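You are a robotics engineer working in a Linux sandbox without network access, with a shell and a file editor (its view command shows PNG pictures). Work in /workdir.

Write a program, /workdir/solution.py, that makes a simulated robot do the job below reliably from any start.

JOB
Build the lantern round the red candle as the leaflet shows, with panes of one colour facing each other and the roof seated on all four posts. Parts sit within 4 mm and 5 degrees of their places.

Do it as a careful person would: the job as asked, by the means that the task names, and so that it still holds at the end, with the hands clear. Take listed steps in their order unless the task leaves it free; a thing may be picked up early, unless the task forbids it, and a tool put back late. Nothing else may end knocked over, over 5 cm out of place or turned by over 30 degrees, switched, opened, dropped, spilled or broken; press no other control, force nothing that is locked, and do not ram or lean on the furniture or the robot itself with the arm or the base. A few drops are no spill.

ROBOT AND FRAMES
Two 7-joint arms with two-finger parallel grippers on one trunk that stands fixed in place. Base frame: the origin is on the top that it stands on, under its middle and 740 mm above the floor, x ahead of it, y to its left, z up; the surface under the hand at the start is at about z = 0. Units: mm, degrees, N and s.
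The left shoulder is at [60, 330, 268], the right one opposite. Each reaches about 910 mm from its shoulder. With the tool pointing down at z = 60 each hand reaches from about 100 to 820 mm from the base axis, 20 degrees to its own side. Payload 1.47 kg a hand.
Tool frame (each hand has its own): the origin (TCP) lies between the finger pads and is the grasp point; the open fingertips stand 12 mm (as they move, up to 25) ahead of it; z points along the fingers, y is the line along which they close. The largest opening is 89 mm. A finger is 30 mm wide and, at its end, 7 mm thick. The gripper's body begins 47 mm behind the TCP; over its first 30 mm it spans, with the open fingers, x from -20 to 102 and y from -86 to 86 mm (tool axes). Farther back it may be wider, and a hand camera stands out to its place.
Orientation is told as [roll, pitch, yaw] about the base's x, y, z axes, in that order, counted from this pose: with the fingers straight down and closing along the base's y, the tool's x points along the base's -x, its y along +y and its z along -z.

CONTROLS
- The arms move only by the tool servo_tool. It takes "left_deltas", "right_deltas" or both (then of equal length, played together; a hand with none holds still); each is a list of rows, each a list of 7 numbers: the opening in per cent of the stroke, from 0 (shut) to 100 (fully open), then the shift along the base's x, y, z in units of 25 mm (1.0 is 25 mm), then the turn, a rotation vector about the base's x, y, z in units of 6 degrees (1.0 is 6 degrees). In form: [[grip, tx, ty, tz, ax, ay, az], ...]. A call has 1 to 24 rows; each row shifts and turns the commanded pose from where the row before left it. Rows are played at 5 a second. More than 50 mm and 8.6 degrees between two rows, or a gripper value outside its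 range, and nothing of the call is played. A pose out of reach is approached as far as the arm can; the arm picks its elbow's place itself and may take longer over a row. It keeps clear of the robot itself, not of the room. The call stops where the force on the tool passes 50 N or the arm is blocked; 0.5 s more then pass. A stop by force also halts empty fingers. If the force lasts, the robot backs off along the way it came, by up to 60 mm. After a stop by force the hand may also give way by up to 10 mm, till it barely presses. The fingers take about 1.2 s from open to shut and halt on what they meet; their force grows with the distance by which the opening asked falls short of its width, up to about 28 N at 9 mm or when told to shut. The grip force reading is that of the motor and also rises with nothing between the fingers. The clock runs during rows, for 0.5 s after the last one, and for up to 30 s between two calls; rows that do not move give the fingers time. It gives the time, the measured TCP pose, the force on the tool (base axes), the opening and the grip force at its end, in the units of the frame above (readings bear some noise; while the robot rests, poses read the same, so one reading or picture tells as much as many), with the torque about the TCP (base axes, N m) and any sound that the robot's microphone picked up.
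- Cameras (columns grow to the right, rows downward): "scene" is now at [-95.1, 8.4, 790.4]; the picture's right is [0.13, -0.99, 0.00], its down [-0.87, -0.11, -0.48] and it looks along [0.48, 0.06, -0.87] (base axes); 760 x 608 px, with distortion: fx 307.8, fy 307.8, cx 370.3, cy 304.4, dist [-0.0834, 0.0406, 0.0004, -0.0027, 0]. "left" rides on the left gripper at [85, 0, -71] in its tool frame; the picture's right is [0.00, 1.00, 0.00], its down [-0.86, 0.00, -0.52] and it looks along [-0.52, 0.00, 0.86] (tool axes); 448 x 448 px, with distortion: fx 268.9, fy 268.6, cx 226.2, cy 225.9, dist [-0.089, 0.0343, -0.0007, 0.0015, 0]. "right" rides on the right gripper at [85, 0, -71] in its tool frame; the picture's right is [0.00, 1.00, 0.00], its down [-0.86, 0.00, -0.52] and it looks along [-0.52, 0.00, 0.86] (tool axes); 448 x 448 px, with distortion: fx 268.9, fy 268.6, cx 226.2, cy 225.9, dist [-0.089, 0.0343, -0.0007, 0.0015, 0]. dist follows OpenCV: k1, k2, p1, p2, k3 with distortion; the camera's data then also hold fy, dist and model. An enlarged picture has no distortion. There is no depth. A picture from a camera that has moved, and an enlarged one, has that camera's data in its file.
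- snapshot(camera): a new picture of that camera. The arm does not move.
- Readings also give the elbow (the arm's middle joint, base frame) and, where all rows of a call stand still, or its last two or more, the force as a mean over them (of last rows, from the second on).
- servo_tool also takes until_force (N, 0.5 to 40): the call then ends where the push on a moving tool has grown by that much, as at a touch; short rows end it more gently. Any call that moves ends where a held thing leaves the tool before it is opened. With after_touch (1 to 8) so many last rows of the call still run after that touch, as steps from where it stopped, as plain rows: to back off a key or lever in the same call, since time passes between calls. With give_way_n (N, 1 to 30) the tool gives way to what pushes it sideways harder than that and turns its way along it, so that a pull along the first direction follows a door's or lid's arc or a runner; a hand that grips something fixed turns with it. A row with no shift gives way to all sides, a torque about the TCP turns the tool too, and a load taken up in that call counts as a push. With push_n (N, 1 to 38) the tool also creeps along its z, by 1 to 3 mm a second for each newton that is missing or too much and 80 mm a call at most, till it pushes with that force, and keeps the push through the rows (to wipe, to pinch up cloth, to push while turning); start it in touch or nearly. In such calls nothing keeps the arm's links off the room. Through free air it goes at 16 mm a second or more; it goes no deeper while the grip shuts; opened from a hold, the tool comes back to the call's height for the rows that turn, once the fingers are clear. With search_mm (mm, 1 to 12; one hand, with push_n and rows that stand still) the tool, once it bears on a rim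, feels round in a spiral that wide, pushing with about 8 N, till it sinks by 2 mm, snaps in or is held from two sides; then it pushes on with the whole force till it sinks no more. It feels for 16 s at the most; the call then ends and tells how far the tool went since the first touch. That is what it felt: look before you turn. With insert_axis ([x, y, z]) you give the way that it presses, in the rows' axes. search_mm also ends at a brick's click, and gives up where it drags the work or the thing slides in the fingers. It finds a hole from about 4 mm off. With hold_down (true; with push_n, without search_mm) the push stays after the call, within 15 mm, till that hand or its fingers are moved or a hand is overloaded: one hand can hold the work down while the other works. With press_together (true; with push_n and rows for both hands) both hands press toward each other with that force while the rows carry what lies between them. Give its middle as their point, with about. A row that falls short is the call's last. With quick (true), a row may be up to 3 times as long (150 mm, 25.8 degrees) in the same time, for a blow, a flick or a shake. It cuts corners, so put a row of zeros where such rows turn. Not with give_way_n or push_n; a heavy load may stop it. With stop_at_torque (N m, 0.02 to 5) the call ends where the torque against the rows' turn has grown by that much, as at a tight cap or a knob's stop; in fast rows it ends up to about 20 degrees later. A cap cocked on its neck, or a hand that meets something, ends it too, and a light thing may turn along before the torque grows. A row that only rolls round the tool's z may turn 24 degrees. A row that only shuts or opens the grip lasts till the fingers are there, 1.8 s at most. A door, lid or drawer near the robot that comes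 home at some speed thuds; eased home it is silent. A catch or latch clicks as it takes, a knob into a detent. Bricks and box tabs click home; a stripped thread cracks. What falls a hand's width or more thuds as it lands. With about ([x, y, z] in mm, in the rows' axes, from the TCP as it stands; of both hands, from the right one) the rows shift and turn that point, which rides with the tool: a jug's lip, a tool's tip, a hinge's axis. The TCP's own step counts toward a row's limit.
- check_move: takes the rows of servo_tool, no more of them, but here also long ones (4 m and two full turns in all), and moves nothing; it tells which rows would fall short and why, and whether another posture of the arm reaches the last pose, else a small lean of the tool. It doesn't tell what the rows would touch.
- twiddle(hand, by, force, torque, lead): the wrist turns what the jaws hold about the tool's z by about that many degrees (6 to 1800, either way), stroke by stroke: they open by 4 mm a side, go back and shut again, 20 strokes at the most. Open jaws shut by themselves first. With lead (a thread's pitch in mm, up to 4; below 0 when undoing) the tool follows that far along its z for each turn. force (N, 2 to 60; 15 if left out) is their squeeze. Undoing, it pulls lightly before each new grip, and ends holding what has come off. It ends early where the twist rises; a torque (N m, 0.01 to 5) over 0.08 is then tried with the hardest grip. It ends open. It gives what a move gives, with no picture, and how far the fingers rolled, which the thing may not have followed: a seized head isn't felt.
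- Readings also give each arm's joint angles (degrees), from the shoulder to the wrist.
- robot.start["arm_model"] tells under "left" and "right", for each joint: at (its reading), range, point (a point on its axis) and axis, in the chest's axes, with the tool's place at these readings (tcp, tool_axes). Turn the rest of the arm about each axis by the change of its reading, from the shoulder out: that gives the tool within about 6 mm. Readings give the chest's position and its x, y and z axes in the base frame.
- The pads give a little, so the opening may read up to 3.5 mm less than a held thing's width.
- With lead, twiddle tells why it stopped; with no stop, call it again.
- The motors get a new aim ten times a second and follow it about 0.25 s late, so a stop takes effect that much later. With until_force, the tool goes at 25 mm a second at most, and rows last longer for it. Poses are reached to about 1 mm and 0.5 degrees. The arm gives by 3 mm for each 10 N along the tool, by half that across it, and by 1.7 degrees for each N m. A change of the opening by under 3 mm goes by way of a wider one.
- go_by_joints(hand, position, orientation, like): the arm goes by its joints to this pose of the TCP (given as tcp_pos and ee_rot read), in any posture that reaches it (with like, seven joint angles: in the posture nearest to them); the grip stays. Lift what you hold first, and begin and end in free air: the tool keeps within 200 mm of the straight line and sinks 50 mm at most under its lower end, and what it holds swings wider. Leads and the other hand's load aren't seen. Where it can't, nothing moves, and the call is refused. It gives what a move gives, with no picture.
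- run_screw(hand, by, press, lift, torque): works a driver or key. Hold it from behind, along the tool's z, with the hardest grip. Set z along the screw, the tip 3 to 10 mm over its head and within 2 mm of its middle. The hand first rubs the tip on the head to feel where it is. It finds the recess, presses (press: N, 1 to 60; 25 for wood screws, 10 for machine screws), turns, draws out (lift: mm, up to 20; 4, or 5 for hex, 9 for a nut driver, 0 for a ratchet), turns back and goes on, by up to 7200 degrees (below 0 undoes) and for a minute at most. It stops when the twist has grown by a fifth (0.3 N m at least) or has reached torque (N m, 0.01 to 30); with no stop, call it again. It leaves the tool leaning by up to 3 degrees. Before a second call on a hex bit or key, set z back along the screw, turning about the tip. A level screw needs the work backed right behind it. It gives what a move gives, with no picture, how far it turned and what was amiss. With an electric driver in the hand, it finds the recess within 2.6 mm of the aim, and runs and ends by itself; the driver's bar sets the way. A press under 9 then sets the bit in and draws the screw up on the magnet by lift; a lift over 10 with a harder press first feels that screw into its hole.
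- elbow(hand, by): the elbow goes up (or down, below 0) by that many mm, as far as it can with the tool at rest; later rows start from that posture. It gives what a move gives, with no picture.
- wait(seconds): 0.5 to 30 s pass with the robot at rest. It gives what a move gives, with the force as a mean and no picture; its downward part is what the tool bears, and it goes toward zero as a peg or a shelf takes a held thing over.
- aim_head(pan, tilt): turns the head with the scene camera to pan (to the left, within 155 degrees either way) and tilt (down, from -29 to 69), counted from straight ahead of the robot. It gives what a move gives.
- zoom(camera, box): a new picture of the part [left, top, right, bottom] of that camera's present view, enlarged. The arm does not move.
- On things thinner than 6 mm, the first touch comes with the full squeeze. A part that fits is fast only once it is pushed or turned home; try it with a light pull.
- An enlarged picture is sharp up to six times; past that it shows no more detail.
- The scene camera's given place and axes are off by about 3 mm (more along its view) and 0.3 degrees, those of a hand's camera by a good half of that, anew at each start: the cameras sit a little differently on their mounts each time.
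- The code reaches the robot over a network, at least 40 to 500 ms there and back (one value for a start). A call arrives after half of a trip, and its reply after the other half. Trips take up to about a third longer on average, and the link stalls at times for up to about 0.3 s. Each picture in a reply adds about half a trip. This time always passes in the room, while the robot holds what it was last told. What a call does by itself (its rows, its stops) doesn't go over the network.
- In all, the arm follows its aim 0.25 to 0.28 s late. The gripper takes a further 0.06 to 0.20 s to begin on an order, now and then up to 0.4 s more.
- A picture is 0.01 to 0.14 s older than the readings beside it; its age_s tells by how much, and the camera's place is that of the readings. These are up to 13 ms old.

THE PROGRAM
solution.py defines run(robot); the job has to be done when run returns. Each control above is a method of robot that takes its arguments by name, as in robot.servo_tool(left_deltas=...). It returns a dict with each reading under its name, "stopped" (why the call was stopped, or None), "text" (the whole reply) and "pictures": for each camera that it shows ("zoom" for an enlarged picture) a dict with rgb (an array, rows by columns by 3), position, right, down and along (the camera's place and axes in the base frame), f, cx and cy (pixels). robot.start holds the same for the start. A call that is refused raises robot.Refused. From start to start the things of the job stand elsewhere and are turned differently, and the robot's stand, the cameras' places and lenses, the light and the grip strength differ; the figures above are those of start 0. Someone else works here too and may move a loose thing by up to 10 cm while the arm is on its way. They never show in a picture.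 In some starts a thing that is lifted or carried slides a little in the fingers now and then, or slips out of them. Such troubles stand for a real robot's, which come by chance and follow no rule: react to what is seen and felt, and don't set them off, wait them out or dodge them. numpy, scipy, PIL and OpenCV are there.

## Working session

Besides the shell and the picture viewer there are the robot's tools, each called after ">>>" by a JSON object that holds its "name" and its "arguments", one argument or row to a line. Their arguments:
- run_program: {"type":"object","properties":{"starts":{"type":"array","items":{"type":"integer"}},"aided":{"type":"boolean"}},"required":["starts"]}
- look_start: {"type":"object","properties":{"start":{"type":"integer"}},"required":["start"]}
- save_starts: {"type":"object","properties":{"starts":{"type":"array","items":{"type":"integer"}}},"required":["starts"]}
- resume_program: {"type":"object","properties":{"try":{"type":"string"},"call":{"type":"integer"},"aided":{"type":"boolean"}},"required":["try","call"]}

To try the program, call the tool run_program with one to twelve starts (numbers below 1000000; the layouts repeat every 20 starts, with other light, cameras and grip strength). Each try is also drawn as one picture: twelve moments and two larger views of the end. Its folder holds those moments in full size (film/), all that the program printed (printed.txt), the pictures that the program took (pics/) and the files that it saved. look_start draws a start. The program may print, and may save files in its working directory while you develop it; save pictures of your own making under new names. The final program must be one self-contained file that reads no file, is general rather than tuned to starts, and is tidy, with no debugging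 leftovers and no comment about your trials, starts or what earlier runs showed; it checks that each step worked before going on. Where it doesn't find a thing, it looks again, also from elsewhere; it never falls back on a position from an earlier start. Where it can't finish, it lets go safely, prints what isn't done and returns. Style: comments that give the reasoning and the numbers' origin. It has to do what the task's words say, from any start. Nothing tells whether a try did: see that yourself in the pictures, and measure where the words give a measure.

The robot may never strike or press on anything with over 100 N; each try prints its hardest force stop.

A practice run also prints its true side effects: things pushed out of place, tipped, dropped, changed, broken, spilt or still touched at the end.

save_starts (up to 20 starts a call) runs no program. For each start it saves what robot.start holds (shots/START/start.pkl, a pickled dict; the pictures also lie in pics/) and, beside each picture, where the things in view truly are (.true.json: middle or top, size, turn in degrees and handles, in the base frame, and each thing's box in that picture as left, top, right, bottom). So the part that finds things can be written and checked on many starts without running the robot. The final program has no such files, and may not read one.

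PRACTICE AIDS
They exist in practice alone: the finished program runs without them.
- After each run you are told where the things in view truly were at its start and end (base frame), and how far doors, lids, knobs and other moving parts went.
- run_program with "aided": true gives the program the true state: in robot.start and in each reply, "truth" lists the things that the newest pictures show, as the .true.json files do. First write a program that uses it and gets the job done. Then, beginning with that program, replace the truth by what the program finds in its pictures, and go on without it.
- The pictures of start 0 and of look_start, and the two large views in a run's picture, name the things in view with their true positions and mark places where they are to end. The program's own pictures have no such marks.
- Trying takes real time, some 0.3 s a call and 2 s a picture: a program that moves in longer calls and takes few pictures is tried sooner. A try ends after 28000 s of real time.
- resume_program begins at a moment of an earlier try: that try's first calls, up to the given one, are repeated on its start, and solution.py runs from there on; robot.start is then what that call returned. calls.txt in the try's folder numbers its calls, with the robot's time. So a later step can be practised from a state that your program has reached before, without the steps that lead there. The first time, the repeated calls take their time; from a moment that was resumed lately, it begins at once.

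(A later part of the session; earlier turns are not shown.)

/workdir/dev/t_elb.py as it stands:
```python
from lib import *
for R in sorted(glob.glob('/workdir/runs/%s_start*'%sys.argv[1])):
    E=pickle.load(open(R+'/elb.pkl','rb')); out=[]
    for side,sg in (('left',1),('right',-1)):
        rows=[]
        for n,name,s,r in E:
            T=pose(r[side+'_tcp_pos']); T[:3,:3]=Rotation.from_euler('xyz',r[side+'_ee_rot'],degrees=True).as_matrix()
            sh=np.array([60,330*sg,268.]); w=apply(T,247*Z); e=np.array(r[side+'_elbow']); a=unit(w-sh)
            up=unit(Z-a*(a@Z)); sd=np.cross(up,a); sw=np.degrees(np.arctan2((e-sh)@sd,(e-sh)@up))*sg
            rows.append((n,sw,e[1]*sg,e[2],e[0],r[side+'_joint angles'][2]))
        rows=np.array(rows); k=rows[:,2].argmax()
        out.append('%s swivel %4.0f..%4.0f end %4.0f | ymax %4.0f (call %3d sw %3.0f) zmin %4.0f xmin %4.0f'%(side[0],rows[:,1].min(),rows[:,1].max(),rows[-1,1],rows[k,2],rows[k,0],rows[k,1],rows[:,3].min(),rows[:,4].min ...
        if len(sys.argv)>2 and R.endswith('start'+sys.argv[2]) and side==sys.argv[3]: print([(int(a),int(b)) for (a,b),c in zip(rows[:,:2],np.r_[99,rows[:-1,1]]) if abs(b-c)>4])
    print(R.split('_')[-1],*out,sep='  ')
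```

```bash
cd /workdir && sed -n 330,630p src/60_build.py; cat dev/drop2.py; cat dev/hooks.py
```

```text
        rest = self.carry(arm, [(cost, T, T) for cost, T in rests])
        if rest is None:
            raise Trouble(f"the {arm.side} arm finds no place for the {NAMES[shape]}")
        arm.move(shifted(rest, 35 * Z) @ inv(arm.hold))
        self.check_hold(arm)
        self.align(arm, shifted(rest, 22 * Z))
        self.lower(arm)
        if lies:
            self.lost[shape] = at(rest)
        else:
            self.where[shape] = standing(shape, arm.part())
        self.let_go(arm)

    def lower(self, arm):
        """Straight down, till the held part rests on something."""
        arm.feel_to(at(arm.pose) - Z * (arm.lowest() + 15), force=2.5, stride=1.7)

    def let_go(self, arm):
        arm.grip(arm.free_width)
        arm.draw_back(55)

    # -- putting in

    def feel_rim(self, arm, place):
        """Touches the rim beside its place with the held part, and stops just over the place. The
        camera looks along the part and can't tell well how far it has slid; the touch can."""
        rim, aside, _ = ENTRIES[arm.shape]
        over = at_height(nearest_alike(place, arm.part(), arm.shape.period), rim + LENGTH[arm.shape])
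        arm.move(shifted(over, place[:3, :3] @ aside + 28 * Z) @ inv(arm.hold))
        if not arm.feel_to(at(arm.pose) - 40 * Z, force=2.5, stride=1.7):
            raise Trouble(f"the {NAMES[arm.shape]} met nothing where it should have")
        arm.hold = inv(arm.pose) @ shifted(arm.part(), Z * (rim - arm.lowest()))
        across = (at(place) - arm.tip()) * [1, 1, 0]
        arm.move(shifted(arm.pose, 7 * Z), shifted(arm.pose, across + 7 * Z), stride=SLOW)

    def check_hold(self, arm, felt=False):
        """Measures how the part sits in the fingers now. Gives the pictures."""
        shape, part = arm.shape, arm.part()
        end = -LENGTH[shape]
        spots = {POST: [([-22, -18, 12], [22, 18, -35]), ([-25, -25, end + 35], [25, 25, end - 15])],
                 PANE: [([-52, -9, 6], [52, 9, -25]), ([-50, -9, end + 30], [-32, 9, end - 12])]}
        facing = nearest_alike(part, arm.pose, 90)
        views = [arm.look(apply(facing, Box.between(*spot).corners()))
                 for spot in spots.get(shape, []) if felt] or [arm.look(around(shape, part, 10))]
        # A part can slide and swing between the pads, but hardly across them. Its height may be
        # known by touch, unless it is wide and touched with one corner.
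        axes = abs(arm.hold[:3, :3].T)
        spread = np.r_[axes @ [1.5, 0.8, 1.0], axes @ [0.5, 1.5, {ROOF: 3, CANDLE: 0}.get(shape, 0.3)]]
        if felt and shape in (CANDLE, POST):
            spread[2] = 0.1
        best = Fit(part, 0.3, 0, None)
        for angle, along in itertools.product((0, -4, 4, -8, 8), (0, -4, 4)):
            found = fit(shape, arm.pose @ step([along, 0, 0, 0, angle, 0]) @ arm.hold, views, spread)
            if found.support > best.support + 0.05:
                best = found
            if best.support > 0.65:
                break
        arm.hold = inv(arm.pose) @ best.pose
        return views

    def align(self, arm, goal):
        """Turns the hand till the part is turned as `goal`, and there."""
        for _ in range(4):
            if norm(unstep(inv(arm.part()) @ goal)[3:]) < 0.4:
                break
            arm.move(goal @ inv(arm.hold), stride=SLOW)

    def enter(self, arm, tip, hole, doubt, forces=(2.5, 8), depth=4.0):
        """Gets the point `tip` of the held part `depth` mm into the hole at the pose `hole`. The
        arm scatters as much as the fit has play. A firmer push gets a near miss over the edge;
        else the part is lifted and tried again, where the misses so far point to."""
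        search = Search(ENTRIES[arm.shape].play, doubt)

        def hand_for(offset, z):
            return at(arm.pose) + apply(hole, [*offset, z]) - apply(arm.part(), tip)

        for _ in range(round(5 * doubt)):
            offset = search.best()
            arm.shift_to(hand_for(offset, 2.5), stride=3)
            for force in forces:
                arm.feel_to(hand_for(offset, -depth - 0.3 * force), force=force, stride=1)
                reached = apply(inv(hole) @ arm.part(), tip)
                if reached[2] < 1 - depth:
                    return True
                if reached[2] > 2:
                    return False
            search.missed(reached[:2])
            arm.shift_to(arm.aim + Z * 3, stride=3)
        return False

    def thread(self, arm, key, doubt):
        """Starts the candle, a post or the roof into its place. Gives that place, or None."""
        shape, goal = arm.shape, self.place(key)
        if shape is ROOF:
            middle = np.mean([at(self.placed[POST, corner]) for corner in range(4)], 0)
            goal = goal @ pose(middle * [1, 1, 0])
        goal = nearest_alike(goal, arm.part(), shape.period)
        hole = at_height(goal, ENTRIES[shape].rim)
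        self.align(arm, shifted(hole, Z * (LENGTH[shape] + 7)))
        return goal if self.enter(arm, -LENGTH[shape] * Z, hole, doubt) else None

    def thread_pane(self, arm, key, doubt):
        """Gets both lower corners of the held pane into their grooves. It is held aslant, so that
        one corner enters first; that post then gives way, which makes room for the other. Gives
        the pose at which to let go: lower down, a pane that is held a millimetre off would lever
        its posts apart."""
        ends = [apply(self.measure_post(arm, key[1]), GROOVE_FLOOR * X),
                apply(self.measure_post(arm, key[1] + 1), GROOVE_FLOOR * Y)]
        if (ends[1] - ends[0]) @ arm.part()[:3, 0] < 0:
            ends.reverse()
        along = ends[1] - ends[0]
        yaw = np.degrees(np.arctan2(along[1], along[0]))
        holes = [pose([*end[:2], POST_TOP], yaw) @ pose(x * X) for end, x in zip(ends, (1.6, -1.8))]
        tips = [np.array([x * PANE_WIDTH / 2, 0, -PANE_HEIGHT]) for x in (-1, 1)]
        self.align(arm, holes[0] @ pose(7 * Z) @ turn(Y, -5) @ pose(-tips[0]))
        # A firm push on one corner would twist the pane in the fingers.
        if not all(self.enter(arm, tip, hole, doubt, forces=(1.8,)) for tip, hole in zip(tips, holes)):
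            return None
        goal = pose((ends[0] + ends[1]) / 2, yaw)
        self.align(arm, at_height(goal, POST_TOP - 12 + PANE_HEIGHT))
        return at_height(goal, FOOT_TOP + 23 + PANE_HEIGHT)

    def set_down(self, arm, goal):
        """Lowers a part that has entered its place to the goal. False if it sticks."""
        def hand_for(z):
            return at(arm.pose) + apply(goal, Z * (z - LENGTH[arm.shape])) - arm.tip()

        for force in (4, 7, 10):
            if arm.pose[2, 3] > hand_for(12)[2]:
                arm.feel_to(hand_for(8), force=force + 1, stride=4)
            arm.feel_to(hand_for(-2 - 0.3 * force), force=force, stride=1)
            high = arm.pose[2, 3] - hand_for(0)[2]
            if high < 2:
                return True
            arm.shift_to(hand_for(high + 2), stride=2)
        return False

    def pat(self, arm, place):
        """Presses a pane home with the shut fingertips. True if they meet it where they should."""
        arm.grip(0)
        for force in (2.5, 8):
            tip = apply(arm.pose, -tip_length(0) * Z)
            goal = at(arm.pose) + [*(at(place) - tip)[:2], place[2, 3] - arm.lowest()]
            if force < 5:
                arm.shift_to(goal + 28 * Z, stride=SLOW)
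            arm.feel_to(goal - 5 * Z, force=force, stride=1.5)
            high = arm.lowest() - place[2, 3]
            if high < 2:
                break
        arm.shift_to(arm.aim + 20 * Z, stride=SLOW)
        arm.opening = 60
        arm.shift_to(arm.aim + 55 * Z)
        return abs(high) < 2.5

    def is_seated(self, arm, key):
        """Checks a part that has been let go in its place."""
        shape, place = key[0], self.place(key)
        if shape is PANE:
            return self.pat(arm, place) and all(
                apart(self.measure_post(arm, key[1] + i), self.place((POST, (key[1] + i) % 4))) < 2.5
                for i in (0, 1))
        blockers = self.built(but=key) + FOOT.placed(self.foot, -0.5)
        found = fit(shape, place, [arm.look(around(shape, place, 8))],
                    (1, 1, 1, 0.5, 0.5, shape is not CANDLE), blockers)
        if shape is POST:
            seen = self.sight_post(arm, found.pose, 1)
            if seen is not None and abs(yaw_of(inv(place) @ seen)) > 20:
                return False
        return found.support > 0.5 and norm(at(found.pose) - at(place)) < 3.5

    def install(self, arm, key):
        """Puts the part that the hand holds over its place into the lantern."""
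        shape = arm.shape
        self.refresh(arm, FOOT)
        for doubt in (1, 1.3, 1.8, 2.4):
            self.feel_rim(arm, self.place(key))
            self.refresh(arm, FOOT, 2, self.check_hold(arm, felt=True))
            goal = (self.thread_pane if shape is PANE else self.thread)(arm, key, doubt)
            if goal is not None and self.set_down(arm, goal):
                break
            arm.shift_to(at(arm.pose) + Z * (ENTRIES[shape].rim + 20 - arm.lowest()), stride=SLOW)
        else:
            raise Trouble(f"the {NAMES[shape]} doesn't go into its place")
        self.let_go(arm)
        self.lost[shape] = at(self.place(key))
        if not self.is_seated(arm, key):
            raise Trouble(f"the {NAMES[shape]} doesn't sit as it should")
        self.note_placed(key)

    def pass_on(self, arm):
        """Takes the held part a step on: into the lantern if this hand can, else toward a hand
        or a grip that can."""
        if tilt_of(arm.hold) > 60:
            return self.hand_over(arm)
        self.locate(FOOT)
        direct = arm.calibrated and tilt_of(arm.hold) < 40
        key = self.carry(arm, [(0, T, key) for key, T in self.targets(arm.shape) if direct])
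        return self.install(arm, key) if key else self.stow(arm)

    # -- the whole job

    def survey(self):
        self.locate(FOOT)
        kit = (POST_RACK, PANE_RACK, CANDLE, ROOF)
        for shape in kit:
            if shape not in self.where:
                self.recognise(shape, self.overview, self.scene)
        for shape in kit:
            if shape not in self.lost:
                self.locate(shape)
        for arm in self.arms[::-1]:
            if not arm.calibrated:
                self.calibrate(arm)
        if not any(arm.calibrated for arm in self.arms):
            raise Trouble("no hand can get a good look at the foot")
        self.surveyed = True

    def inspect(self):
        """Measures the four posts, for the roof has to meet them all."""
        arm = self.watch(self.locate(FOOT), 270, 10, yaws=yaw_of(self.foot) + np.arange(0, 360, 90))
        self.refresh(arm, FOOT)
        for corner in range(4):
            self.measure_post(arm, corner)

    def holder(self):
        return next((arm for arm in self.arms if arm.shape), None)

    def advance(self):
        """Does the next step."""
        if not self.surveyed:
            self.survey()
        elif self.holder():
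            self.pass_on(self.holder())
        else:
            if self.next_part() is ROOF and ROOF not in self.lost:
                self.inspect()
            self.fetch(self.next_part())

    def back_off(self):
        """Out of whatever the hands are in: back along the fingers, and up."""
        for arm in sorted(self.busy, key=lambda arm: bool(arm.shape)):
            if not arm.shape and tilt_of(arm.pose) > 5:
                arm.draw_back(50)
            if arm.pose[2, 3] < self.cruise(arm):
                arm.shift_to(at(at_height(arm.pose, self.cruise(arm))), stride=10)

    def attempt(self, action, *arguments):
        """Runs a step; what goes wrong in it is noted for the next. True if nothing did."""
        try:
            action(*arguments)
            return True
        except (Trouble, self.robot.Refused) as trouble:
            print(f"Trouble: {trouble}.")
            if isinstance(trouble, Slipped):
                self.lost[trouble.shape] = trouble.place
            elif isinstance(trouble, Missing):
                self.vain_searches += 1
                if trouble.shape in LENGTH:
                    self.lost[trouble.shape] = at(self.where.get(trouble.shape, self.foot))
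            elif isinstance(trouble, Moved):
                shape = trouble.shape
                if shape in LENGTH and shape in self.where and \
                        (shape in RACKS or not stands(shape, self.where[shape])):
                    self.lost[shape] = at(self.where.pop(shape))
                else:
                    self.stale.add(shape)
            return False

    def build(self):
        # A part takes two steps, or some six if it has to be picked up again and handed over.
        steps = most = 0
        while self.next_part() and steps < 16 and self.vain_searches < 3:
            if not self.attempt(self.advance):
                self.attempt(self.back_off)
            steps = 0 if len(self.placed) > most else steps + 1
            most = max(most, len(self.placed))

    def finish(self):
        """Leaves the hands empty and out of the way, and tells what isn't done."""
        if self.holder() and not self.attempt(self.stow, self.holder()) and self.holder():
            self.attempt(self.lower, self.holder())
            self.attempt(self.let_go, self.holder())
        self.attempt(self.back_off)
        for arm in list(self.busy):
            self.attempt(self.park, arm)
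        missing = [NAMES[key[0]] for key in PLACES if key not in self.placed]
        print("Not in place: " + ", ".join(missing) + "." if missing else "The lantern is built.")


def run(robot):
    builder = Builder(robot)
    try:
        builder.build()
    finally:
        builder.finish()

# deliberate drops: each kind of part is let fall once, at a random moment of its lift or its way
_rng = None; _todo = set()
_take0 = Builder.take
def _take(s, shape, source, sight):
    _take0(s, shape, source, sight)
    arm = s.holder()
    if shape in _todo and _rng.random() < _P.get(shape, 1):
        _todo.discard(shape)
        if _rng.random() < _FAR:
            arm.shift_to(at(at_height(arm.pose, s.cruise(arm))))
            d = (at(s.foot) - at(arm.pose)) * [1, 1, 0]
            arm.shift_to(at(arm.pose) + d * _rng.uniform(0.15, 0.75))
        else: arm.shift_to(at(arm.pose) + Z * _rng.uniform(60, 135) + _rng.normal(size=3) * [2, 2, 0])
        if shape is CANDLE and _rng.random() < 0.8: arm.move(arm.pose @ turn(Y, _rng.uniform(30, 45)))
        near = at(arm.pose); arm.grip(arm.free_width); _log('DROP', _NM[shape], near)
        raise Slipped(shape, near)
Builder.take = _take
_P = {POST: 0.5, PANE: 0.4}; _FAR = 0.5; _KINDS = (POST, PANE, CANDLE, ROOF)
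_run1 = _run0
def _run0(robot):
    global _rng
    _rng = np.random.default_rng(int(abs(robot.start['left_contact_force'][0] * 1000 + robot.start['left_tcp_pos'][0] * 77)))
    _todo.clear(); _todo.update(_KINDS)
    _run1(robot)


# ======== dev hooks ========
import traceback as _tb, sys as _sys, pickle as _pk
np.set_printoptions(precision=2, suppress=True, linewidth=200)
_ELB = []; _STATES = {}
_G = {'t': 0, 'n': 0, 'truth': None}
def _log(*a): print('[%3d %5.0f]' % (_G['n'], _G['t']), *a)
class _Spy:
    def __init__(s, r): s.r = r; s.start = r.start; s.Refused = r.Refused
    def __getattr__(s, name):
        f = getattr(s.r, name)
        def g(**k):
            r = f(**k); _G['n'] += 1; _G['t'] = r.get('t', _G['t']); _G['truth'] = r.get('truth')
            for p in r.get('pictures', {}).values(): _G['p'] = _G.get('p', 0) + 1; p['index'] = _G['p']
            if name == 'check_move' and 'fall short' in r['text']: _log('  chk', r['text'][:170].replace('hand would fall short', '').replace('(1 is at the shoulder)', ''))
            if r.get('stopped') and 'as much as was asked' not in r['stopped']: _log('STOP', r['stopped'][:120])
            if name == 'servo_tool': _G['text'] = r['text']
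            if name in ('servo_tool', 'elbow'): _ELB.append((_G['n'], name, 'left' if 'left_deltas' in k or k.get('hand') == 'left' else 'right', {q: r[q] for q in r if q.endswith(('_elbow', 'angles', 'tcp_pos', 'ee_rot'))}))
            if name == 'elbow': _log('ELBOW', k, r['text'][-200:].replace('\n', ' | '))
            for l in r.get('text', '').split('\n'):
                if 'sound' in l or 'heard' in l or 'thud' in l: _log('SOUND', l)
            return r
        return g
_fit0 = fit
_FITS = []
_vi = View.__init__
def _view_init(s, picture, mount=np.eye(4), blockers=(), white=None):
    _vi(s, picture, mount, blockers, white); s.rec = (picture.get('index'), mount, [tuple(b) for b in blockers], s.white)
View.__init__ = _view_init
_NM = {**NAMES}
def fit(shape, guess, views, spread, blockers=()):
    r = _fit0(shape, guess, views, spread, blockers)
    who = _sys._getframe(1).f_code.co_name
    _FITS.append((_G['n'], who, _NM.get(shape), guess, [v.rec for v in views], spread, [tuple(b) for b in blockers], tuple(r)))
    _log('  fit', who, _NM.get(shape, '?'), 's%.2f n%d' % (r.support, r.count), 'd', unstep(inv(guess) @ r.pose), 'at', at(r.pose).round(1), '%.1f' % yaw_of(r.pose))
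    try:
        ims = []
        for v in views:
            im = np.ascontiguousarray(v.rgb.clip(0, 255).astype(np.uint8)[:, :, ::-1]); e = Edges(shape, r.pose, v, blockers, np.zeros(6))
            if e.count:
                off, _, cl = e.nearest(1.2)
                for p, o, c, s in zip(e.pixel, off, cl, e.scale):
                    cv2.circle(im, tuple(int(round(x)) for x in p), 1, (0, 255, 0) if abs(o) < .7 + .12 * s and c > .25 else (255, 0, 255), -1)
            ims.append(cv2.resize(im, (448 * im.shape[1] // im.shape[0], 448)))
        _G['k'] = _G.get('k', 0) + 1
        cv2.imwrite('fit_%03d_%03d_%s_%s.jpg' % (_G['n'], _G['k'], who, _NM.get(shape, 'x').replace(' ', '')), np.hstack(ims), [cv2.IMWRITE_JPEG_QUALITY, 80])
    except Exception: _tb.print_exc()
    return r
_cal0 = calibrate
def calibrate(s, f):
    r = _cal0(s, f); _log('CAL', len(s), unstep(r[0]), at(r[1]), '%.2f misfit %.1f' % (yaw_of(r[1]), r[2])); return r
_miss0 = Search.missed
def _missed(s, o): _log('  miss', o, 'z %.2f' % _sys._getframe(1).f_locals['reached'][2], 'aim', _sys._getframe(1).f_locals['offset']); _miss0(s, o)
Search.missed = _missed
def _wrap(cls, name, after=None):
    if not hasattr(cls, name): return
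    f = getattr(cls, name)
    def g(s, *a, **k):
        if after is None: _log('>>', name, *[x for x in a if isinstance(x, (str, int, list))])
        r = f(s, *a, **k)
        if after: after(s, r, *a, **k)
        return r
    setattr(cls, name, g)
for _n in ('fetch_loose','fetch_post','fetch_pane','install','inspect','back_off','stow','hand_over','find_stray','park','scout'): _wrap(Builder, _n)
_wrap(Builder, 'enter', lambda s, r, arm, tip, hole, *a, **k: _log('  enter', r, apply(inv(hole) @ arm.part(), tip), 'F', arm.force))
_wrap(Builder, 'check_hold', lambda s, r, arm, *a, **k: _log('  hold', unstep(arm.hold @ pose(yaw=-90 * round(yaw_of(arm.hold) / 90))), 'w', arm.width))
_wrap(Builder, 'plan', lambda s, r, *a, **k: _log('  plan', r.arm.side, 'cost %.0f' % r.cost, [(at(l[0].pose).round(), round(l[0].yaw), 'tilt %.0f' % tilt_of(l[0].pose)) for l in r.legs]))
_wrap(Builder, 'wick_sign', lambda s, r, *a, **k: _log('  wick', r))
_wrap(Builder, 'scout', lambda s, r, sh, *a, **k: _log('  scouted %.2f' % r.support, None if r.pose is None else (middle_of(sh, r.pose), tilt_of(r.pose))))
_wrap(Builder, 'is_seated', lambda s, r, *a, **k: _log('  seated', r))
_ft = Arm.feel_to
def _feel(s, position, *a, **k):
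    r = _ft(s, position, *a, **k)
    if _sys._getframe(1).f_code.co_name in ('pat', 'lower', 'grasp'): _log('  feel', _sys._getframe(1).f_code.co_name, r, 'lowest %.2f' % s.lowest(), 'off', at(s.pose) - position, 'F', s.force)
    return r
Arm.feel_to = _feel
_wrap(Builder, 'read_panes', lambda s, r, *a, **k: _log('  panes', r))
_wrap(Builder, 'set_down', lambda s, r, arm, goal, **k: _log('  set_down', r, apply(inv(goal), arm.tip()) + Z * LENGTH[arm.shape], 'F', arm.force))
_wrap(Builder, 'feel_rim', lambda s, r, arm, *a, **k: _log('  felt', at(arm.hold)))
_mv = Arm.move
def _move(s, *g, **k):
    try: return _mv(s, *g, **k)
    except Slipped: _log('  SLIP at', at(s.pose), 'w', s.width); raise
    except Trouble:
        last = g[-1].pose if isinstance(g[-1], Stop) else g[-1]
        _log('  SHORT', at(s.pose), at(last), repr(_G['text'][:900])); raise
Arm.move = _move
_lg = Builder.let_go
def _letgo(s, arm, *a, **k):
    if arm.shape: _log('  let go', _NM[arm.shape], 'top at', at(arm.part()), 'on foot', at(inv(s.foot) @ arm.part()), 'tilt %.1f' % tilt_of(arm.part()), 'F', arm.force)
    return _lg(s, arm, *a, **k)
Builder.let_go = _letgo
_SH = {v: k for k, v in _NM.items()}
def _enc(x):
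    if isinstance(x, Shape): return ('SHAPE', _NM[x])
    if isinstance(x, dict): return {_enc(k): _enc(v) for k, v in x.items()}
    if isinstance(x, (list, tuple, set)): return type(x)(_enc(v) for v in x)
    return x
def _dec(x):
    if isinstance(x, tuple) and len(x) == 2 and isinstance(x[0], str) and x[0] == 'SHAPE': return _SH[x[1]]
    if isinstance(x, dict): return {_dec(k): _dec(v) for k, v in x.items()}
    if isinstance(x, (list, tuple, set)): return type(x)(_dec(v) for v in x)
    return x
_BK = ('where', 'stale', 'far', 'stock', 'placed', 'surveyed', 'colours', 'lost')
_AK = ('opening', 'yaw', 'aim', 'shape', 'hold', 'held_width', 'free_width', 'white', 'camera', 'mount', 'calibrated')
_adv = Builder.advance
def _advance(s):
    import copy
    _STATES[_G['n']] = copy.deepcopy(({k: _enc(getattr(s, k)) for k in _BK}, [{k: _enc(getattr(a, k)) for k in _AK} for a in s.arms], [a in s.busy for a in s.arms]))
    _log('@state'); return _adv(s)
Builder.advance = _advance
def _restore(s, state):
    b, arms, busy = state
    for k, v in b.items(): setattr(s, k, _dec(v))
    for a, d in zip(s.arms, arms):
        for k, v in d.items(): setattr(a, k, _dec(v))
    s.busy = {a for a, f in zip(s.arms, busy) if f}
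_run0 = run
def run(robot):
    import io, contextlib
    buf = io.StringIO()
    try:
        with contextlib.redirect_stdout(buf):
            try: _run0(_Spy(robot))
            except Exception: print(_tb.format_exc()[-900:])
            _log('END')
    finally:
        _pk.dump(_FITS, open('fits.pkl', 'wb')); _pk.dump(_ELB, open('elb.pkl', 'wb')); _pk.dump(_STATES, open('states.pkl', 'wb'))
        open('log.txt', 'w').write(buf.getvalue())
        L = buf.getvalue().split('\n')
        print('\n'.join([l[:150] for l in L if not l.startswith('[') or any(w in l for w in ('SOUND', 'END'))][-6:]))
```

>>> {"name": "run_program", "arguments": {
  "starts": [0,3,5,9]
}}

```text
start 0: the program ran to its end; ended at 1158 s after 810 calls; force stops 0; side effects: none; picture: runs/022_start0/film.png
truly, at the start (base frame, mm): lantern foot middle [403.0, 62.0, 12.0], turned 44.0 degrees; pillar candle middle [526.0, 364.0, 40.0], turned -100.0 degrees; grooved post middle [361.0, 383.0, 83.0], turned 60.0 degrees; grooved post middle [333.0, 336.0, 83.0], turned 150.0 degrees; grooved post middle [306.0, 288.0, 83.0], turned -30.0 degrees; grooved post middle [279.0, 240.0, 83.0], turned 150.0 degrees; amber pane middle [438.0, -84.0, 68.0], turned -5.0 degrees; frosted pane middle [434.0, -128.0, 68.0], turned -5.0 degrees; amber pane middle [427.0, -215.0, 68.0], turned -5.0 degrees; frosted pane middle [431.0, -168.0, 68.0], turned -5.0 degrees; lantern roof middle [182.0, -219.0, 33.0], turned 86.0 degrees; post block middle [320.0, 312.0, 15.0], turned -120.0 degrees; pane block middle [433.0, -148.0, 15.0], turned -95.0 degrees; leaflet middle [621.0, 87.0, 133.0], turned -92.0 degrees; wooden lid middle [638.0, 470.0, 79.0], turned -96.0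 degrees; candle middle [638.0, 470.0, 40.0], turned -96.0 degrees
truly, at the end (base frame, mm): lantern foot middle [403.0, 61.0, 12.0], turned 44.0 degrees; pillar candle middle [403.0, 61.0, 56.0], turned -112.0 degrees; grooved post middle [401.0, -7.0, 83.0], turned 44.0 degrees; grooved post middle [403.0, 129.0, 83.0], turned -136.0 degrees; grooved post middle [335.0, 62.0, 83.0], turned -46.0 degrees; grooved post middle [470.0, 60.0, 83.0], turned 134.0 degrees; amber pane middle [437.0, 95.0, 84.0], turned -46.0 degrees; frosted pane middle [370.0, 96.0, 84.0], turned 44.0 degrees; amber pane middle [368.0, 28.0, 84.0], turned -45.0 degrees; lantern roof middle [403.0, 61.0, 181.0], turned 44.0 degrees; post block middle [320.0, 312.0, 15.0], turned -120.0 degrees; wooden lid middle [638.0, 470.0, 79.0], turned -96.0 degrees
       [  0.62,  -0.78,  -0.  ,  62.59],
       [ -0.  ,  -0.  ,  -1.  , 106.47],
       [  0.  ,   0.  ,   0.  ,   1.  ]])]
The lantern is built.
[810  1158] END

start 3: the program ran to its end; ended at 1323 s after 888 calls; force stops 0; side effects: none; picture: runs/022_start3/film.png
truly, at the start (base frame, mm): lantern foot middle [413.0, 142.0, 12.0], turned -2.0 degrees; pillar candle middle [266.0, 159.0, 40.0], turned 131.0 degrees; grooved post middle [361.0, 465.0, 83.0], turned 109.0 degrees; grooved post middle [379.0, 413.0, 83.0], turned -161.0 degrees; grooved post middle [397.0, 361.0, 83.0], turned 19.0 degrees; grooved post middle [416.0, 309.0, 83.0], turned -161.0 degrees; amber pane middle [452.0, -109.0, 68.0], turned -1.0 degrees; frosted pane middle [451.0, -153.0, 68.0], turned -1.0 degrees; amber pane middle [449.0, -241.0, 68.0], turned -1.0 degrees; frosted pane middle [450.0, -194.0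, 68.0], turned -1.0 degrees; lantern roof middle [194.0, 5.0, 33.0], turned -150.0 degrees; pane block middle [451.0, -173.0, 15.0], turned -91.0 degrees; leaflet middle [632.0, 111.0, 133.0], turned -90.0 degrees; post block middle [388.0, 387.0, 15.0], turned -71.0 degrees; wooden lid middle [638.0, 520.0, 79.0], turned -96.0 degrees
truly, at the end (base frame, mm): lantern foot middle [413.0, 142.0, 12.0], turned -2.0 degrees; pillar candle middle [413.0, 141.0, 56.0], turned 36.0 degrees; grooved post middle [366.0, 191.0, 83.0], turned -91.0 degrees; grooved post middle [462.0, 189.0, 83.0], turned 179.0 degrees; grooved post middle [460.0, 93.0, 83.0], turned 89.0 degrees; grooved post middle [364.0, 95.0, 83.0], turned 89.0 degrees; frosted pane middle [365.0, 142.0, 84.0], turned 88.0 degrees; lantern roof middle [414.0, 143.0, 181.0], turned 179.0 degrees; post block middle [388.0, 387.0, 15.0], turned -71.0 degrees; wooden lid middle [638.0, 520.0, 79.0], turned -96.0 degrees
       [  0.  ,   0.  ,   1.  ,  65.99],
       [  0.  ,   0.  ,   0.  ,   1.  ]])]
Trouble: the roof isn't where it was.
The lantern is built.
[888  1323] END

start 5: the program ran to its end; ended at 967 s after 653 calls; force stops 0; side effects: none; picture: runs/022_start5/film.png
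truly, at the start (base frame, mm): lantern foot middle [348.0, 14.0, 12.0], turned 6.0 degrees; pillar candle middle [257.0, 243.0, 40.0], turned -4.0 degrees; grooved post middle [344.0, 288.0, 83.0], turned 127.0 degrees; grooved post middle [377.0, 244.0, 83.0], turned -143.0 degrees; grooved post middle [410.0, 200.0, 83.0], turned 37.0 degrees; grooved post middle [444.0, 157.0, 83.0], turned -143.0 degrees; amber pane middle [454.0, -205.0, 68.0], turned 0.0 degrees; frosted pane middle [454.0, -249.0, 68.0], turned 0.0 degrees; amber pane middle [453.0, -337.0, 68.0], turned 0.0 degrees; frosted pane middle [453.0, -289.0, 68.0], turned 0.0 degrees; lantern roof middle [163.0, -101.0, 33.0], turned 40.0 degrees; post block middle [394.0, 222.0, 15.0], turned -53.0 degrees; pane block middle [454.0, -269.0, 15.0], turned -90.0 degrees; leaflet middle [626.0, -14.0, 133.0], turned -90.0 degrees
truly, at the end (base frame, mm): lantern foot middle [348.0, 14.0, 12.0], turned 6.0 degrees; pillar candle middle [349.0, 13.0, 56.0], turned 25.0 degrees; grooved post middle [401.0, -29.0, 83.0], turned 96.0 degrees; grooved post middle [296.0, 57.0, 83.0], turned -84.0 degrees; grooved post middle [306.0, -39.0, 83.0], turned 6.0 degrees; grooved post middle [391.0, 67.0, 83.0], turned -173.0 degrees; amber pane middle [344.0, 62.0, 84.0], turned 6.0 degrees; frosted pane middle [454.0, -261.0, 68.0], turned -2.0 degrees; amber pane middle [354.0, -33.0, 84.0], turned 6.0 degrees; frosted pane middle [456.0, -283.0, 84.0], turned -2.0 degrees; lantern roof middle [163.0, -101.0, 33.0], turned 40.0 degrees; pane block middle [453.0, -286.0, 15.0], turned -92.0 degrees; wooden lid middle [638.0, 420.0, 79.0], turned -96.0 degrees; post block middle [394.0, 222.0, 15.0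], turned -53.0 degrees
Trouble: no arm can take the pane from where it is.
Trouble: no arm can take the pane from where it is.
Trouble: no arm can take the pane from where it is.
Not in place: pane, pane, roof.
[653   967] END

start 9: the program ran to its end; ended at 431 s after 300 calls; force stops 0; side effects: none; picture: runs/022_start9/film.png
truly, at the start (base frame, mm): lantern foot middle [339.0, 34.0, 12.0], turned -14.0 degrees; pillar candle middle [100.0, 93.0, 40.0], turned 11.0 degrees; grooved post middle [297.0, 371.0, 83.0], turned 88.0 degrees; grooved post middle [295.0, 316.0, 83.0], turned 178.0 degrees; grooved post middle [293.0, 261.0, 83.0], turned -2.0 degrees; grooved post middle [291.0, 206.0, 83.0], turned 178.0 degrees; amber pane middle [374.0, -145.0, 68.0], turned 1.0 degrees; frosted pane middle [374.0, -189.0, 68.0], turned 1.0 degrees; amber pane middle [376.0, -277.0, 68.0], turned 1.0 degrees; frosted pane middle [375.0, -230.0, 68.0], turned 1.0 degrees; lantern roof middle [179.0, -187.0, 33.0], turned 3.0 degrees; pane block middle [375.0, -210.0, 15.0], turned -89.0 degrees; post block middle [294.0, 288.0, 15.0], turned -92.0 degrees; leaflet middle [555.0, -19.0, 133.0], turned -93.0 degrees; wooden lid middle [588.0, 420.0, 79.0], turned -96.0 degrees; candle middle [588.0, 420.0, 40.0], turned -96.0 degrees
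truly, at the end (base frame, mm): lantern foot middle [339.0, 34.0, 12.0], turned -14.0 degrees; pillar candle middle [339.0, 33.0, 56.0], turned 15.0 degrees; grooved post middle [297.0, 371.0, 83.0], turned 88.0 degrees; grooved post middle [295.0, 316.0, 83.0], turned 178.0 degrees; grooved post middle [293.0, 261.0, 83.0], turned -2.0 degrees; grooved post middle [341.0, 195.0, 9.0], turned -178.0 degrees; amber pane middle [374.0, -145.0, 68.0], turned 1.0 degrees; frosted pane middle [374.0, -189.0, 68.0], turned 1.0 degrees; amber pane middle [376.0, -277.0, 68.0], turned 1.0 degrees; frosted pane middle [375.0, -230.0, 68.0], turned 1.0 degrees; lantern roof middle [179.0, -187.0, 33.0], turned 3.0 degrees; wooden lid middle [588.0, 420.0, 79.0], turned -96.0 degrees; post block middle [294.0, 288.0, 15.0], turned -92.0 degrees; wooden lid middle [613.0, 515.0, 79.0], turned -82.0 degrees; candle middle [588.0, 420.0, 40.0], turned -96.0 degrees; pane block middle [375.0, -210.0, 15.0], turned -89.0 degrees
Trouble: no arm can take the post from where it is.
Trouble: no arm can take the post from where it is.
Trouble: no arm can take the post from where it is.
Not in place: post, post, post, post, pane, pane, pane, pane, roof.
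[300   431] END
```

```bash
cd /workdir && for s in 5 9; do echo == $s; grep -v "  fit \|@state" runs/022_start$s/log.txt | grep -n "DROP\|Trouble\|scouted\|plan\|ELBOW\|chk" | tail -32 | cut -c1-200; done; python3 dev/t_elb.py 022 2>&1 | tail -20
```

```text
== 5
167:[462   632]   plan right cost 251 [(array([ 455., -203.,  222.]), -181, 'tilt 0'), (array([ 455., -203.,  137.]), -181, 'tilt 0'), (array([344.,  62., 153.]), -174, 'tilt 0')]
181:[505   695]   plan right cost 263 [(array([ 454., -291.,  222.]), -181, 'tilt 0'), (array([ 454., -291.,  137.]), -181, 'tilt 0'), (array([397.,  19., 153.]), -264, 'tilt 0')]
185:[516   712] DROP pane [ 459.6 -295.7  275.9]
186:Trouble: the pane has slipped out of the fingers.
190:[530   726]   scouted 0.85 (array([ 456.96, -269.31,   82.13]), np.float64(29.75227579251772))
195:[540   748] ELBOW {'hand': 'right', 'by': 150} 0, 555.4] | right hand out of reach, approached as far as the arm can: row 1 | chest position: [0.1, 0.0, 268.0] | chest axes: [[1.0, 0.0, 0.0], [0.0
196:[542   750] ELBOW {'hand': 'right', 'by': 150} 4, 558.2] | right hand out of reach, approached as far as the arm can: row 1 | chest position: [0.1, 0.0, 268.0] | chest axes: [[1.0, 0.0, 0.0], [0.0
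197:[550   758]   scouted 0.85 (array([ 457.09, -269.3 ,   82.43]), np.float64(29.808810161893643))
199:[551   758]   plan right cost 72 [(array([ 458., -200.,  203.]), -181, 'tilt 30'), (array([ 457., -242.,  129.]), -181, 'tilt 30'), (array([397.,  19., 138.]), -264, 'tilt 0')]
202:Trouble: the fingers closed to 14.4 mm, not on the pane.
205:[563   790]   plan right cost 137 [(array([ 458., -200.,  203.]), -1, 'tilt 30'), (array([ 457., -242.,  129.]), -1, 'tilt 30'), (array([397.,  19., 138.]), -84, 'tilt 0')]
208:Trouble: the fingers closed to 13.5 mm, not on the pane.
211:[576   815]   plan right cost 242 [(array([ 483., -202.,  200.]), -185, 'tilt 33'), (array([ 461., -243.,  129.]), -185, 'tilt 33'), (array([397.,  15., 138.]), -264, 'tilt 15')]
214:Trouble: the fingers closed to 15.3 mm, not on the pane.
217:[589   841]   plan right cost 244 [(array([ 432., -202.,  200.]), -177, 'tilt 33'), (array([ 454., -243.,  129.]), -177, 'tilt 33'), (array([397.,  15., 138.]), -84, 'tilt 15')]
220:Trouble: the fingers closed to 15.0 mm, not on the pane.
223:[601   860]   plan right cost 307 [(array([ 483., -202.,  200.]), -5, 'tilt 33'), (array([ 461., -243.,  129.]), -5, 'tilt 33'), (array([397.,  15., 138.]), -84, 'tilt 15')]
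224:[605   870] ELBOW {'hand': 'right', 'by': 150} 6, 530.5] | right hand out of reach, approached as far as the arm can: row 1 | chest position: [0.1, 0.0, 268.0] | chest axes: [[1.0, 0.0, 0.0], [0.0
227:Trouble: the fingers closed to 13.6 mm, not on the pane.
230:[615   887]   plan right cost 307 [(array([ 483., -202.,  200.]), -5, 'tilt 33'), (array([ 461., -243.,  129.]), -5, 'tilt 33'), (array([397.,  15., 138.]), -84, 'tilt 15')]
231:Trouble: the pane isn't where it was.
235:[632   908]   scouted 0.84 (array([ 456.61, -282.6 ,   83.73]), np.float64(26.558614810404865))
240:[650   945]   scouted 0.88 (array([ 456.7 , -282.43,   83.65]), np.float64(26.527984656362445))
242:Trouble: no arm can take the pane from where it is.
245:Trouble: no arm can take the pane from where it is.
248:Trouble: no arm can take the pane from where it is.
251:Trouble: no arm can take the pane from where it is.
254:Trouble: no arm can take the pane from where it is.
257:Trouble: no arm can take the pane from where it is.
260:Trouble: no arm can take the pane from where it is.
263:Trouble: no arm can take the pane from where it is.
266:Trouble: no arm can take the pane from where it is.
== 9
96:[232   317]   plan left cost 2 [(array([292., 207., 227.]), 269, 'tilt 0'), (array([292., 207., 142.]), 269, 'tilt 0'), (array([398.,  69., 142.]), 256, 'tilt 0')]
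97:[236   322] ELBOW {'hand': 'left', 'by': 150} 3.8, -3.8, 120.7, -2.4, 93.1, -117.7] | right_elbow: [-57.6, -294.9, 543.5] | chest position: [0.2, -0.1, 267.9] | chest axes: [[1.0, 0.0, 0.0], [0.0, 
98:[237   324] ELBOW {'hand': 'left', 'by': 150} 3.8, -3.8, 120.7, -2.4, 93.1, -117.7] | right_elbow: [-57.6, -294.9, 543.5] | chest position: [0.2, -0.1, 267.9] | chest axes: [[1.0, 0.0, 0.0], [0.0, 
102:[247   342] DROP post [318.6 105.7 316.4]
103:Trouble: the post has slipped out of the fingers.
107:[250   345] ELBOW {'hand': 'left', 'by': 150} 3.8, -3.8, 120.7, -2.4, 93.1, -117.7] | right_elbow: [-57.6, -294.9, 543.5] | chest position: [0.2, -0.1, 267.9] | chest axes: [[1.0, 0.0, 0.0], [0.0,
108:[251   346] ELBOW {'hand': 'left', 'by': 150} 3.8, -3.8, 120.7, -2.4, 93.1, -117.7] | right_elbow: [-57.6, -294.9, 543.5] | chest position: [0.2, -0.1, 267.9] | chest axes: [[1.0, 0.0, 0.0], [0.0,
109:[260   358] ELBOW {'hand': 'left', 'by': 150} 3.8, -3.8, 120.7, -2.4, 93.1, -117.7] | right_elbow: [-57.6, -294.9, 543.5] | chest position: [0.2, -0.1, 267.9] | chest axes: [[1.0, 0.0, 0.0], [0.0,
110:[268   366]   scouted 0.83 (array([341.68, 195.32,  10.49]), np.float64(89.74642191405017))
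115:[276   391] ELBOW {'hand': 'left', 'by': 150} 3.8, -3.8, 120.7, -2.4, 93.1, -117.7] | right_elbow: [-57.6, -294.9, 543.5] | chest position: [0.2, -0.1, 267.9] | chest axes: [[1.0, 0.0, 0.0], [0.0,
116:[278   394] ELBOW {'hand': 'left', 'by': 150} 3.8, -3.8, 120.7, -2.4, 93.1, -117.7] | right_elbow: [-57.6, -294.9, 543.5] | chest position: [0.2, -0.1, 267.9] | chest axes: [[1.0, 0.0, 0.0], [0.0,
117:[280   396] ELBOW {'hand': 'left', 'by': 150} 3.8, -3.8, 120.7, -2.4, 93.1, -117.7] | right_elbow: [-57.6, -294.9, 543.5] | chest position: [0.2, -0.1, 267.9] | chest axes: [[1.0, 0.0, 0.0], [0.0,
118:[289   404] ELBOW {'hand': 'left', 'by': 150} 3.8, -3.8, 120.7, -2.4, 93.1, -117.7] | right_elbow: [-57.6, -294.9, 543.5] | chest position: [0.2, -0.1, 267.9] | chest axes: [[1.0, 0.0, 0.0], [0.0,
119:[291   407] ELBOW {'hand': 'left', 'by': 150} 3.8, -3.8, 120.7, -2.4, 93.1, -117.7] | right_elbow: [-57.6, -294.9, 543.5] | chest position: [0.2, -0.1, 267.9] | chest axes: [[1.0, 0.0, 0.0], [0.0,
120:[293   410] ELBOW {'hand': 'left', 'by': 150} 3.8, -3.8, 120.7, -2.4, 93.1, -117.7] | right_elbow: [-57.6, -294.9, 543.5] | chest position: [0.2, -0.1, 267.9] | chest axes: [[1.0, 0.0, 0.0], [0.0,
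121:[295   413] ELBOW {'hand': 'left', 'by': 150} 3.8, -3.8, 120.7, -2.4, 93.1, -117.7] | right_elbow: [-57.6, -294.9, 543.5] | chest position: [0.2, -0.1, 267.9] | chest axes: [[1.0, 0.0, 0.0], [0.0,
122:[297   414]   scouted 0.76 (array([341.67, 195.73,  10.42]), np.float64(90.07067231631247))
124:Trouble: no arm can take the post from where it is.
127:Trouble: no arm can take the post from where it is.
130:Trouble: no arm can take the post from where it is.
133:Trouble: no arm can take the post from where it is.
136:Trouble: no arm can take the post from where it is.
139:Trouble: no arm can take the post from where it is.
142:Trouble: no arm can take the post from where it is.
145:Trouble: no arm can take the post from where it is.
148:Trouble: no arm can take the post from where it is.
151:Trouble: no arm can take the post from where it is.
154:Trouble: no arm can take the post from where it is.
157:Trouble: no arm can take the post from where it is.
160:Trouble: no arm can take the post from where it is.
163:Trouble: no arm can take the post from where it is.
166:Trouble: no arm can take the post from where it is.
start0  l swivel  -18..  31 end    1 | ymax  468 (call 260 sw  22) zmin  471 xmin -148  r swivel  -34..  42 end    3 | ymax  586 (call 652 sw  33) zmin  417 xmin -198
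start3  l swivel  -41..  36 end    8 | ymax  515 (call 133 sw  20) zmin  443 xmin -133  r swivel  -15..  32 end    0 | ymax  421 (call 319 sw  10) zmin  449 xmin  -83
start5  l swivel  -22..  35 end   13 | ymax  526 (call  94 sw  24) zmin  416 xmin -180  r swivel  -15..  26 end    9 | ymax  458 (call   2 sw  26) zmin  521 xmin  -82
start9  l swivel  -38..  32 end   11 | ymax  554 (call 156 sw  22) zmin  457 xmin -151  r swivel  -26..  29 end    3 | ymax  484 (call 102 sw  29) zmin  509 xmin  -77
```

View /workdir/runs/022_start9/film.png

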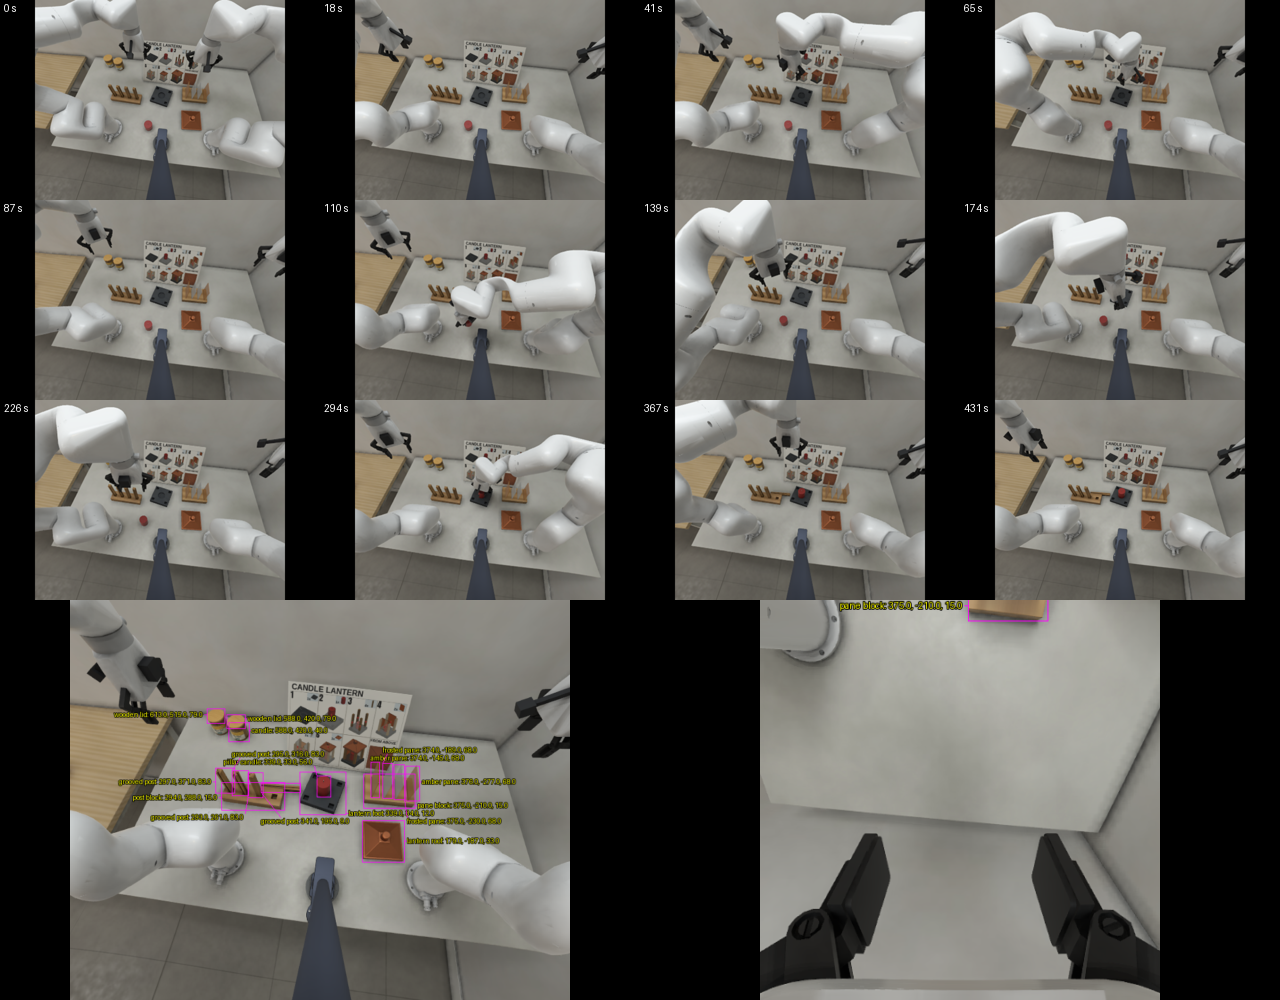

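```bash
cd /workdir && cat dev/t_elb2.py | head -20; python3 dev/t_elb2.py runs/022_start0 right 640 662 2>&1 | tail -14; grep -v "  fit \|@state" runs/022_start0/log.txt | awk -F'[][ ]+' '$2>=625 && $2<=665' | cut -c1-170
```

```text
from lib import *
R='/workdir/runs/'+sys.argv[1]; side=sys.argv[2]; sg=1 if side=='left' else -1; last=None
for n,name,s,r in pickle.load(open(R+'/elb.pkl','rb')):
    if s!=side or not int(sys.argv[3])<=n<=int(sys.argv[4]): continue
    T=pose(r[side+'_tcp_pos']); T[:3,:3]=Rotation.from_euler('xyz',r[side+'_ee_rot'],degrees=True).as_matrix()
    sh=np.array([60,330*sg,268.]); w=apply(T,247*Z); e=np.array(r[side+'_elbow']); a=unit(w-sh)
    up=unit(Z-a*(a@Z)); sd=np.cross(up,a); sw=np.degrees(np.arctan2((e-sh)@sd,(e-sh)@up))*sg
    if last is None or norm(e-last)>25 or name=='elbow': print(n,name[:5],at(T).round(),'tilt %.0f sw %.0f'%(tilt_of(T),sw),'elb',e.round(),'J',np.round(r[side+'_joint angles'])); last=e
Traceback (most recent call last):
  File "/workdir/dev/t_elb2.py", line 3, in <module>
    for n,name,s,r in pickle.load(open(R+'/elb.pkl','rb')):
                                  ~~~~^^^^^^^^^^^^^^^^^^^
FileNotFoundError: [Errno 2] No such file or directory: '/workdir/runs/runs/022_start0/elb.pkl'
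[625   867] ELBOW {'hand': 'right', 'by': 150} 1, 486.7] | right hand out of reach, approached as far as the arm can: row 1 | chest position: [0.0, 0.0, 268.0] | chest ax
[626   868] ELBOW {'hand': 'right', 'by': 150} 7, 495.1] | right hand out of reach, approached as far as the arm can: row 1 | chest position: [0.0, 0.0, 268.0] | chest ax
[630   871] ELBOW {'hand': 'right', 'by': 150} 0] | right hand out of reach, approached as far as the arm can: row 1 | chest position: [0.0, 0.0, 268.0] | chest axes: [[1
[633   874] ELBOW {'hand': 'right', 'by': 150} 1, 465.2] | right hand out of reach, approached as far as the arm can: row 1 | chest position: [0.0, 0.0, 268.0] | chest ax
[634   875] ELBOW {'hand': 'right', 'by': 150} 1, 465.2] | right hand out of reach, approached as far as the arm can: row 1 | chest position: [0.0, 0.0, 268.0] | chest ax
[640   881] ELBOW {'hand': 'right', 'by': 150} 4, 466.4] | right hand out of reach, approached as far as the arm can: row 1 | chest position: [0.0, 0.0, 268.0] | chest ax
[642   883] ELBOW {'hand': 'right', 'by': 150} 5, 469.0] | right hand out of reach, approached as far as the arm can: row 1 | chest position: [0.0, 0.0, 268.0] | chest ax
[644   885] ELBOW {'hand': 'right', 'by': 150} 0, 473.6] | right hand out of reach, approached as far as the arm can: row 1 | chest position: [0.0, 0.0, 268.0] | chest ax
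[645   886] ELBOW {'hand': 'right', 'by': 150} 0, 473.6] | right hand out of reach, approached as far as the arm can: row 1 | chest position: [0.0, 0.0, 268.0] | chest ax
[649   889] ELBOW {'hand': 'right', 'by': 150} 1] | right hand out of reach, approached as far as the arm can: row 1 | chest position: [0.0, 0.0, 268.0] | chest axes: [[1
[651   892] ELBOW {'hand': 'right', 'by': 150} t hand out of reach, approached as far as the arm can: row 1 | chest position: [0.0, 0.0, 268.0] | chest axes: [[1.0, -0.00
[653   894] ELBOW {'hand': 'right', 'by': 150} 7, 424.6] | right hand out of reach, approached as far as the arm can: row 1 | chest position: [0.0, 0.0, 268.0] | chest ax
[654   895] ELBOW {'hand': 'right', 'by': 150} 9] | right hand out of reach, approached as far as the arm can: row 1 | chest position: [0.0, 0.0, 268.0] | chest axes: [[1
[655   895]   scouted 0.78 (array([ 175.52, -238.35,   33.1 ]), np.float64(0.14621188035033097))
[655   895] >> scout 160 [array([[   0.18,   -0.98,    0.  ,  175.54],
[661   917] ELBOW {'hand': 'right', 'by': 150} 5, 429.3] | right hand out of reach, approached as far as the arm can: row 1 | chest position: [0.0, 0.0, 268.0] | chest ax
[663   920] ELBOW {'hand': 'right', 'by': 150} 2, 427.4] | right hand out of reach, approached as far as the arm can: row 1 | chest position: [0.0, 0.0, 268.0] | chest ax
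[665   923] ELBOW {'hand': 'right', 'by': 150} 9, 424.7] | right hand out of reach, approached as far as the arm can: row 1 | chest position: [0.0, 0.0, 268.0] | chest ax
```

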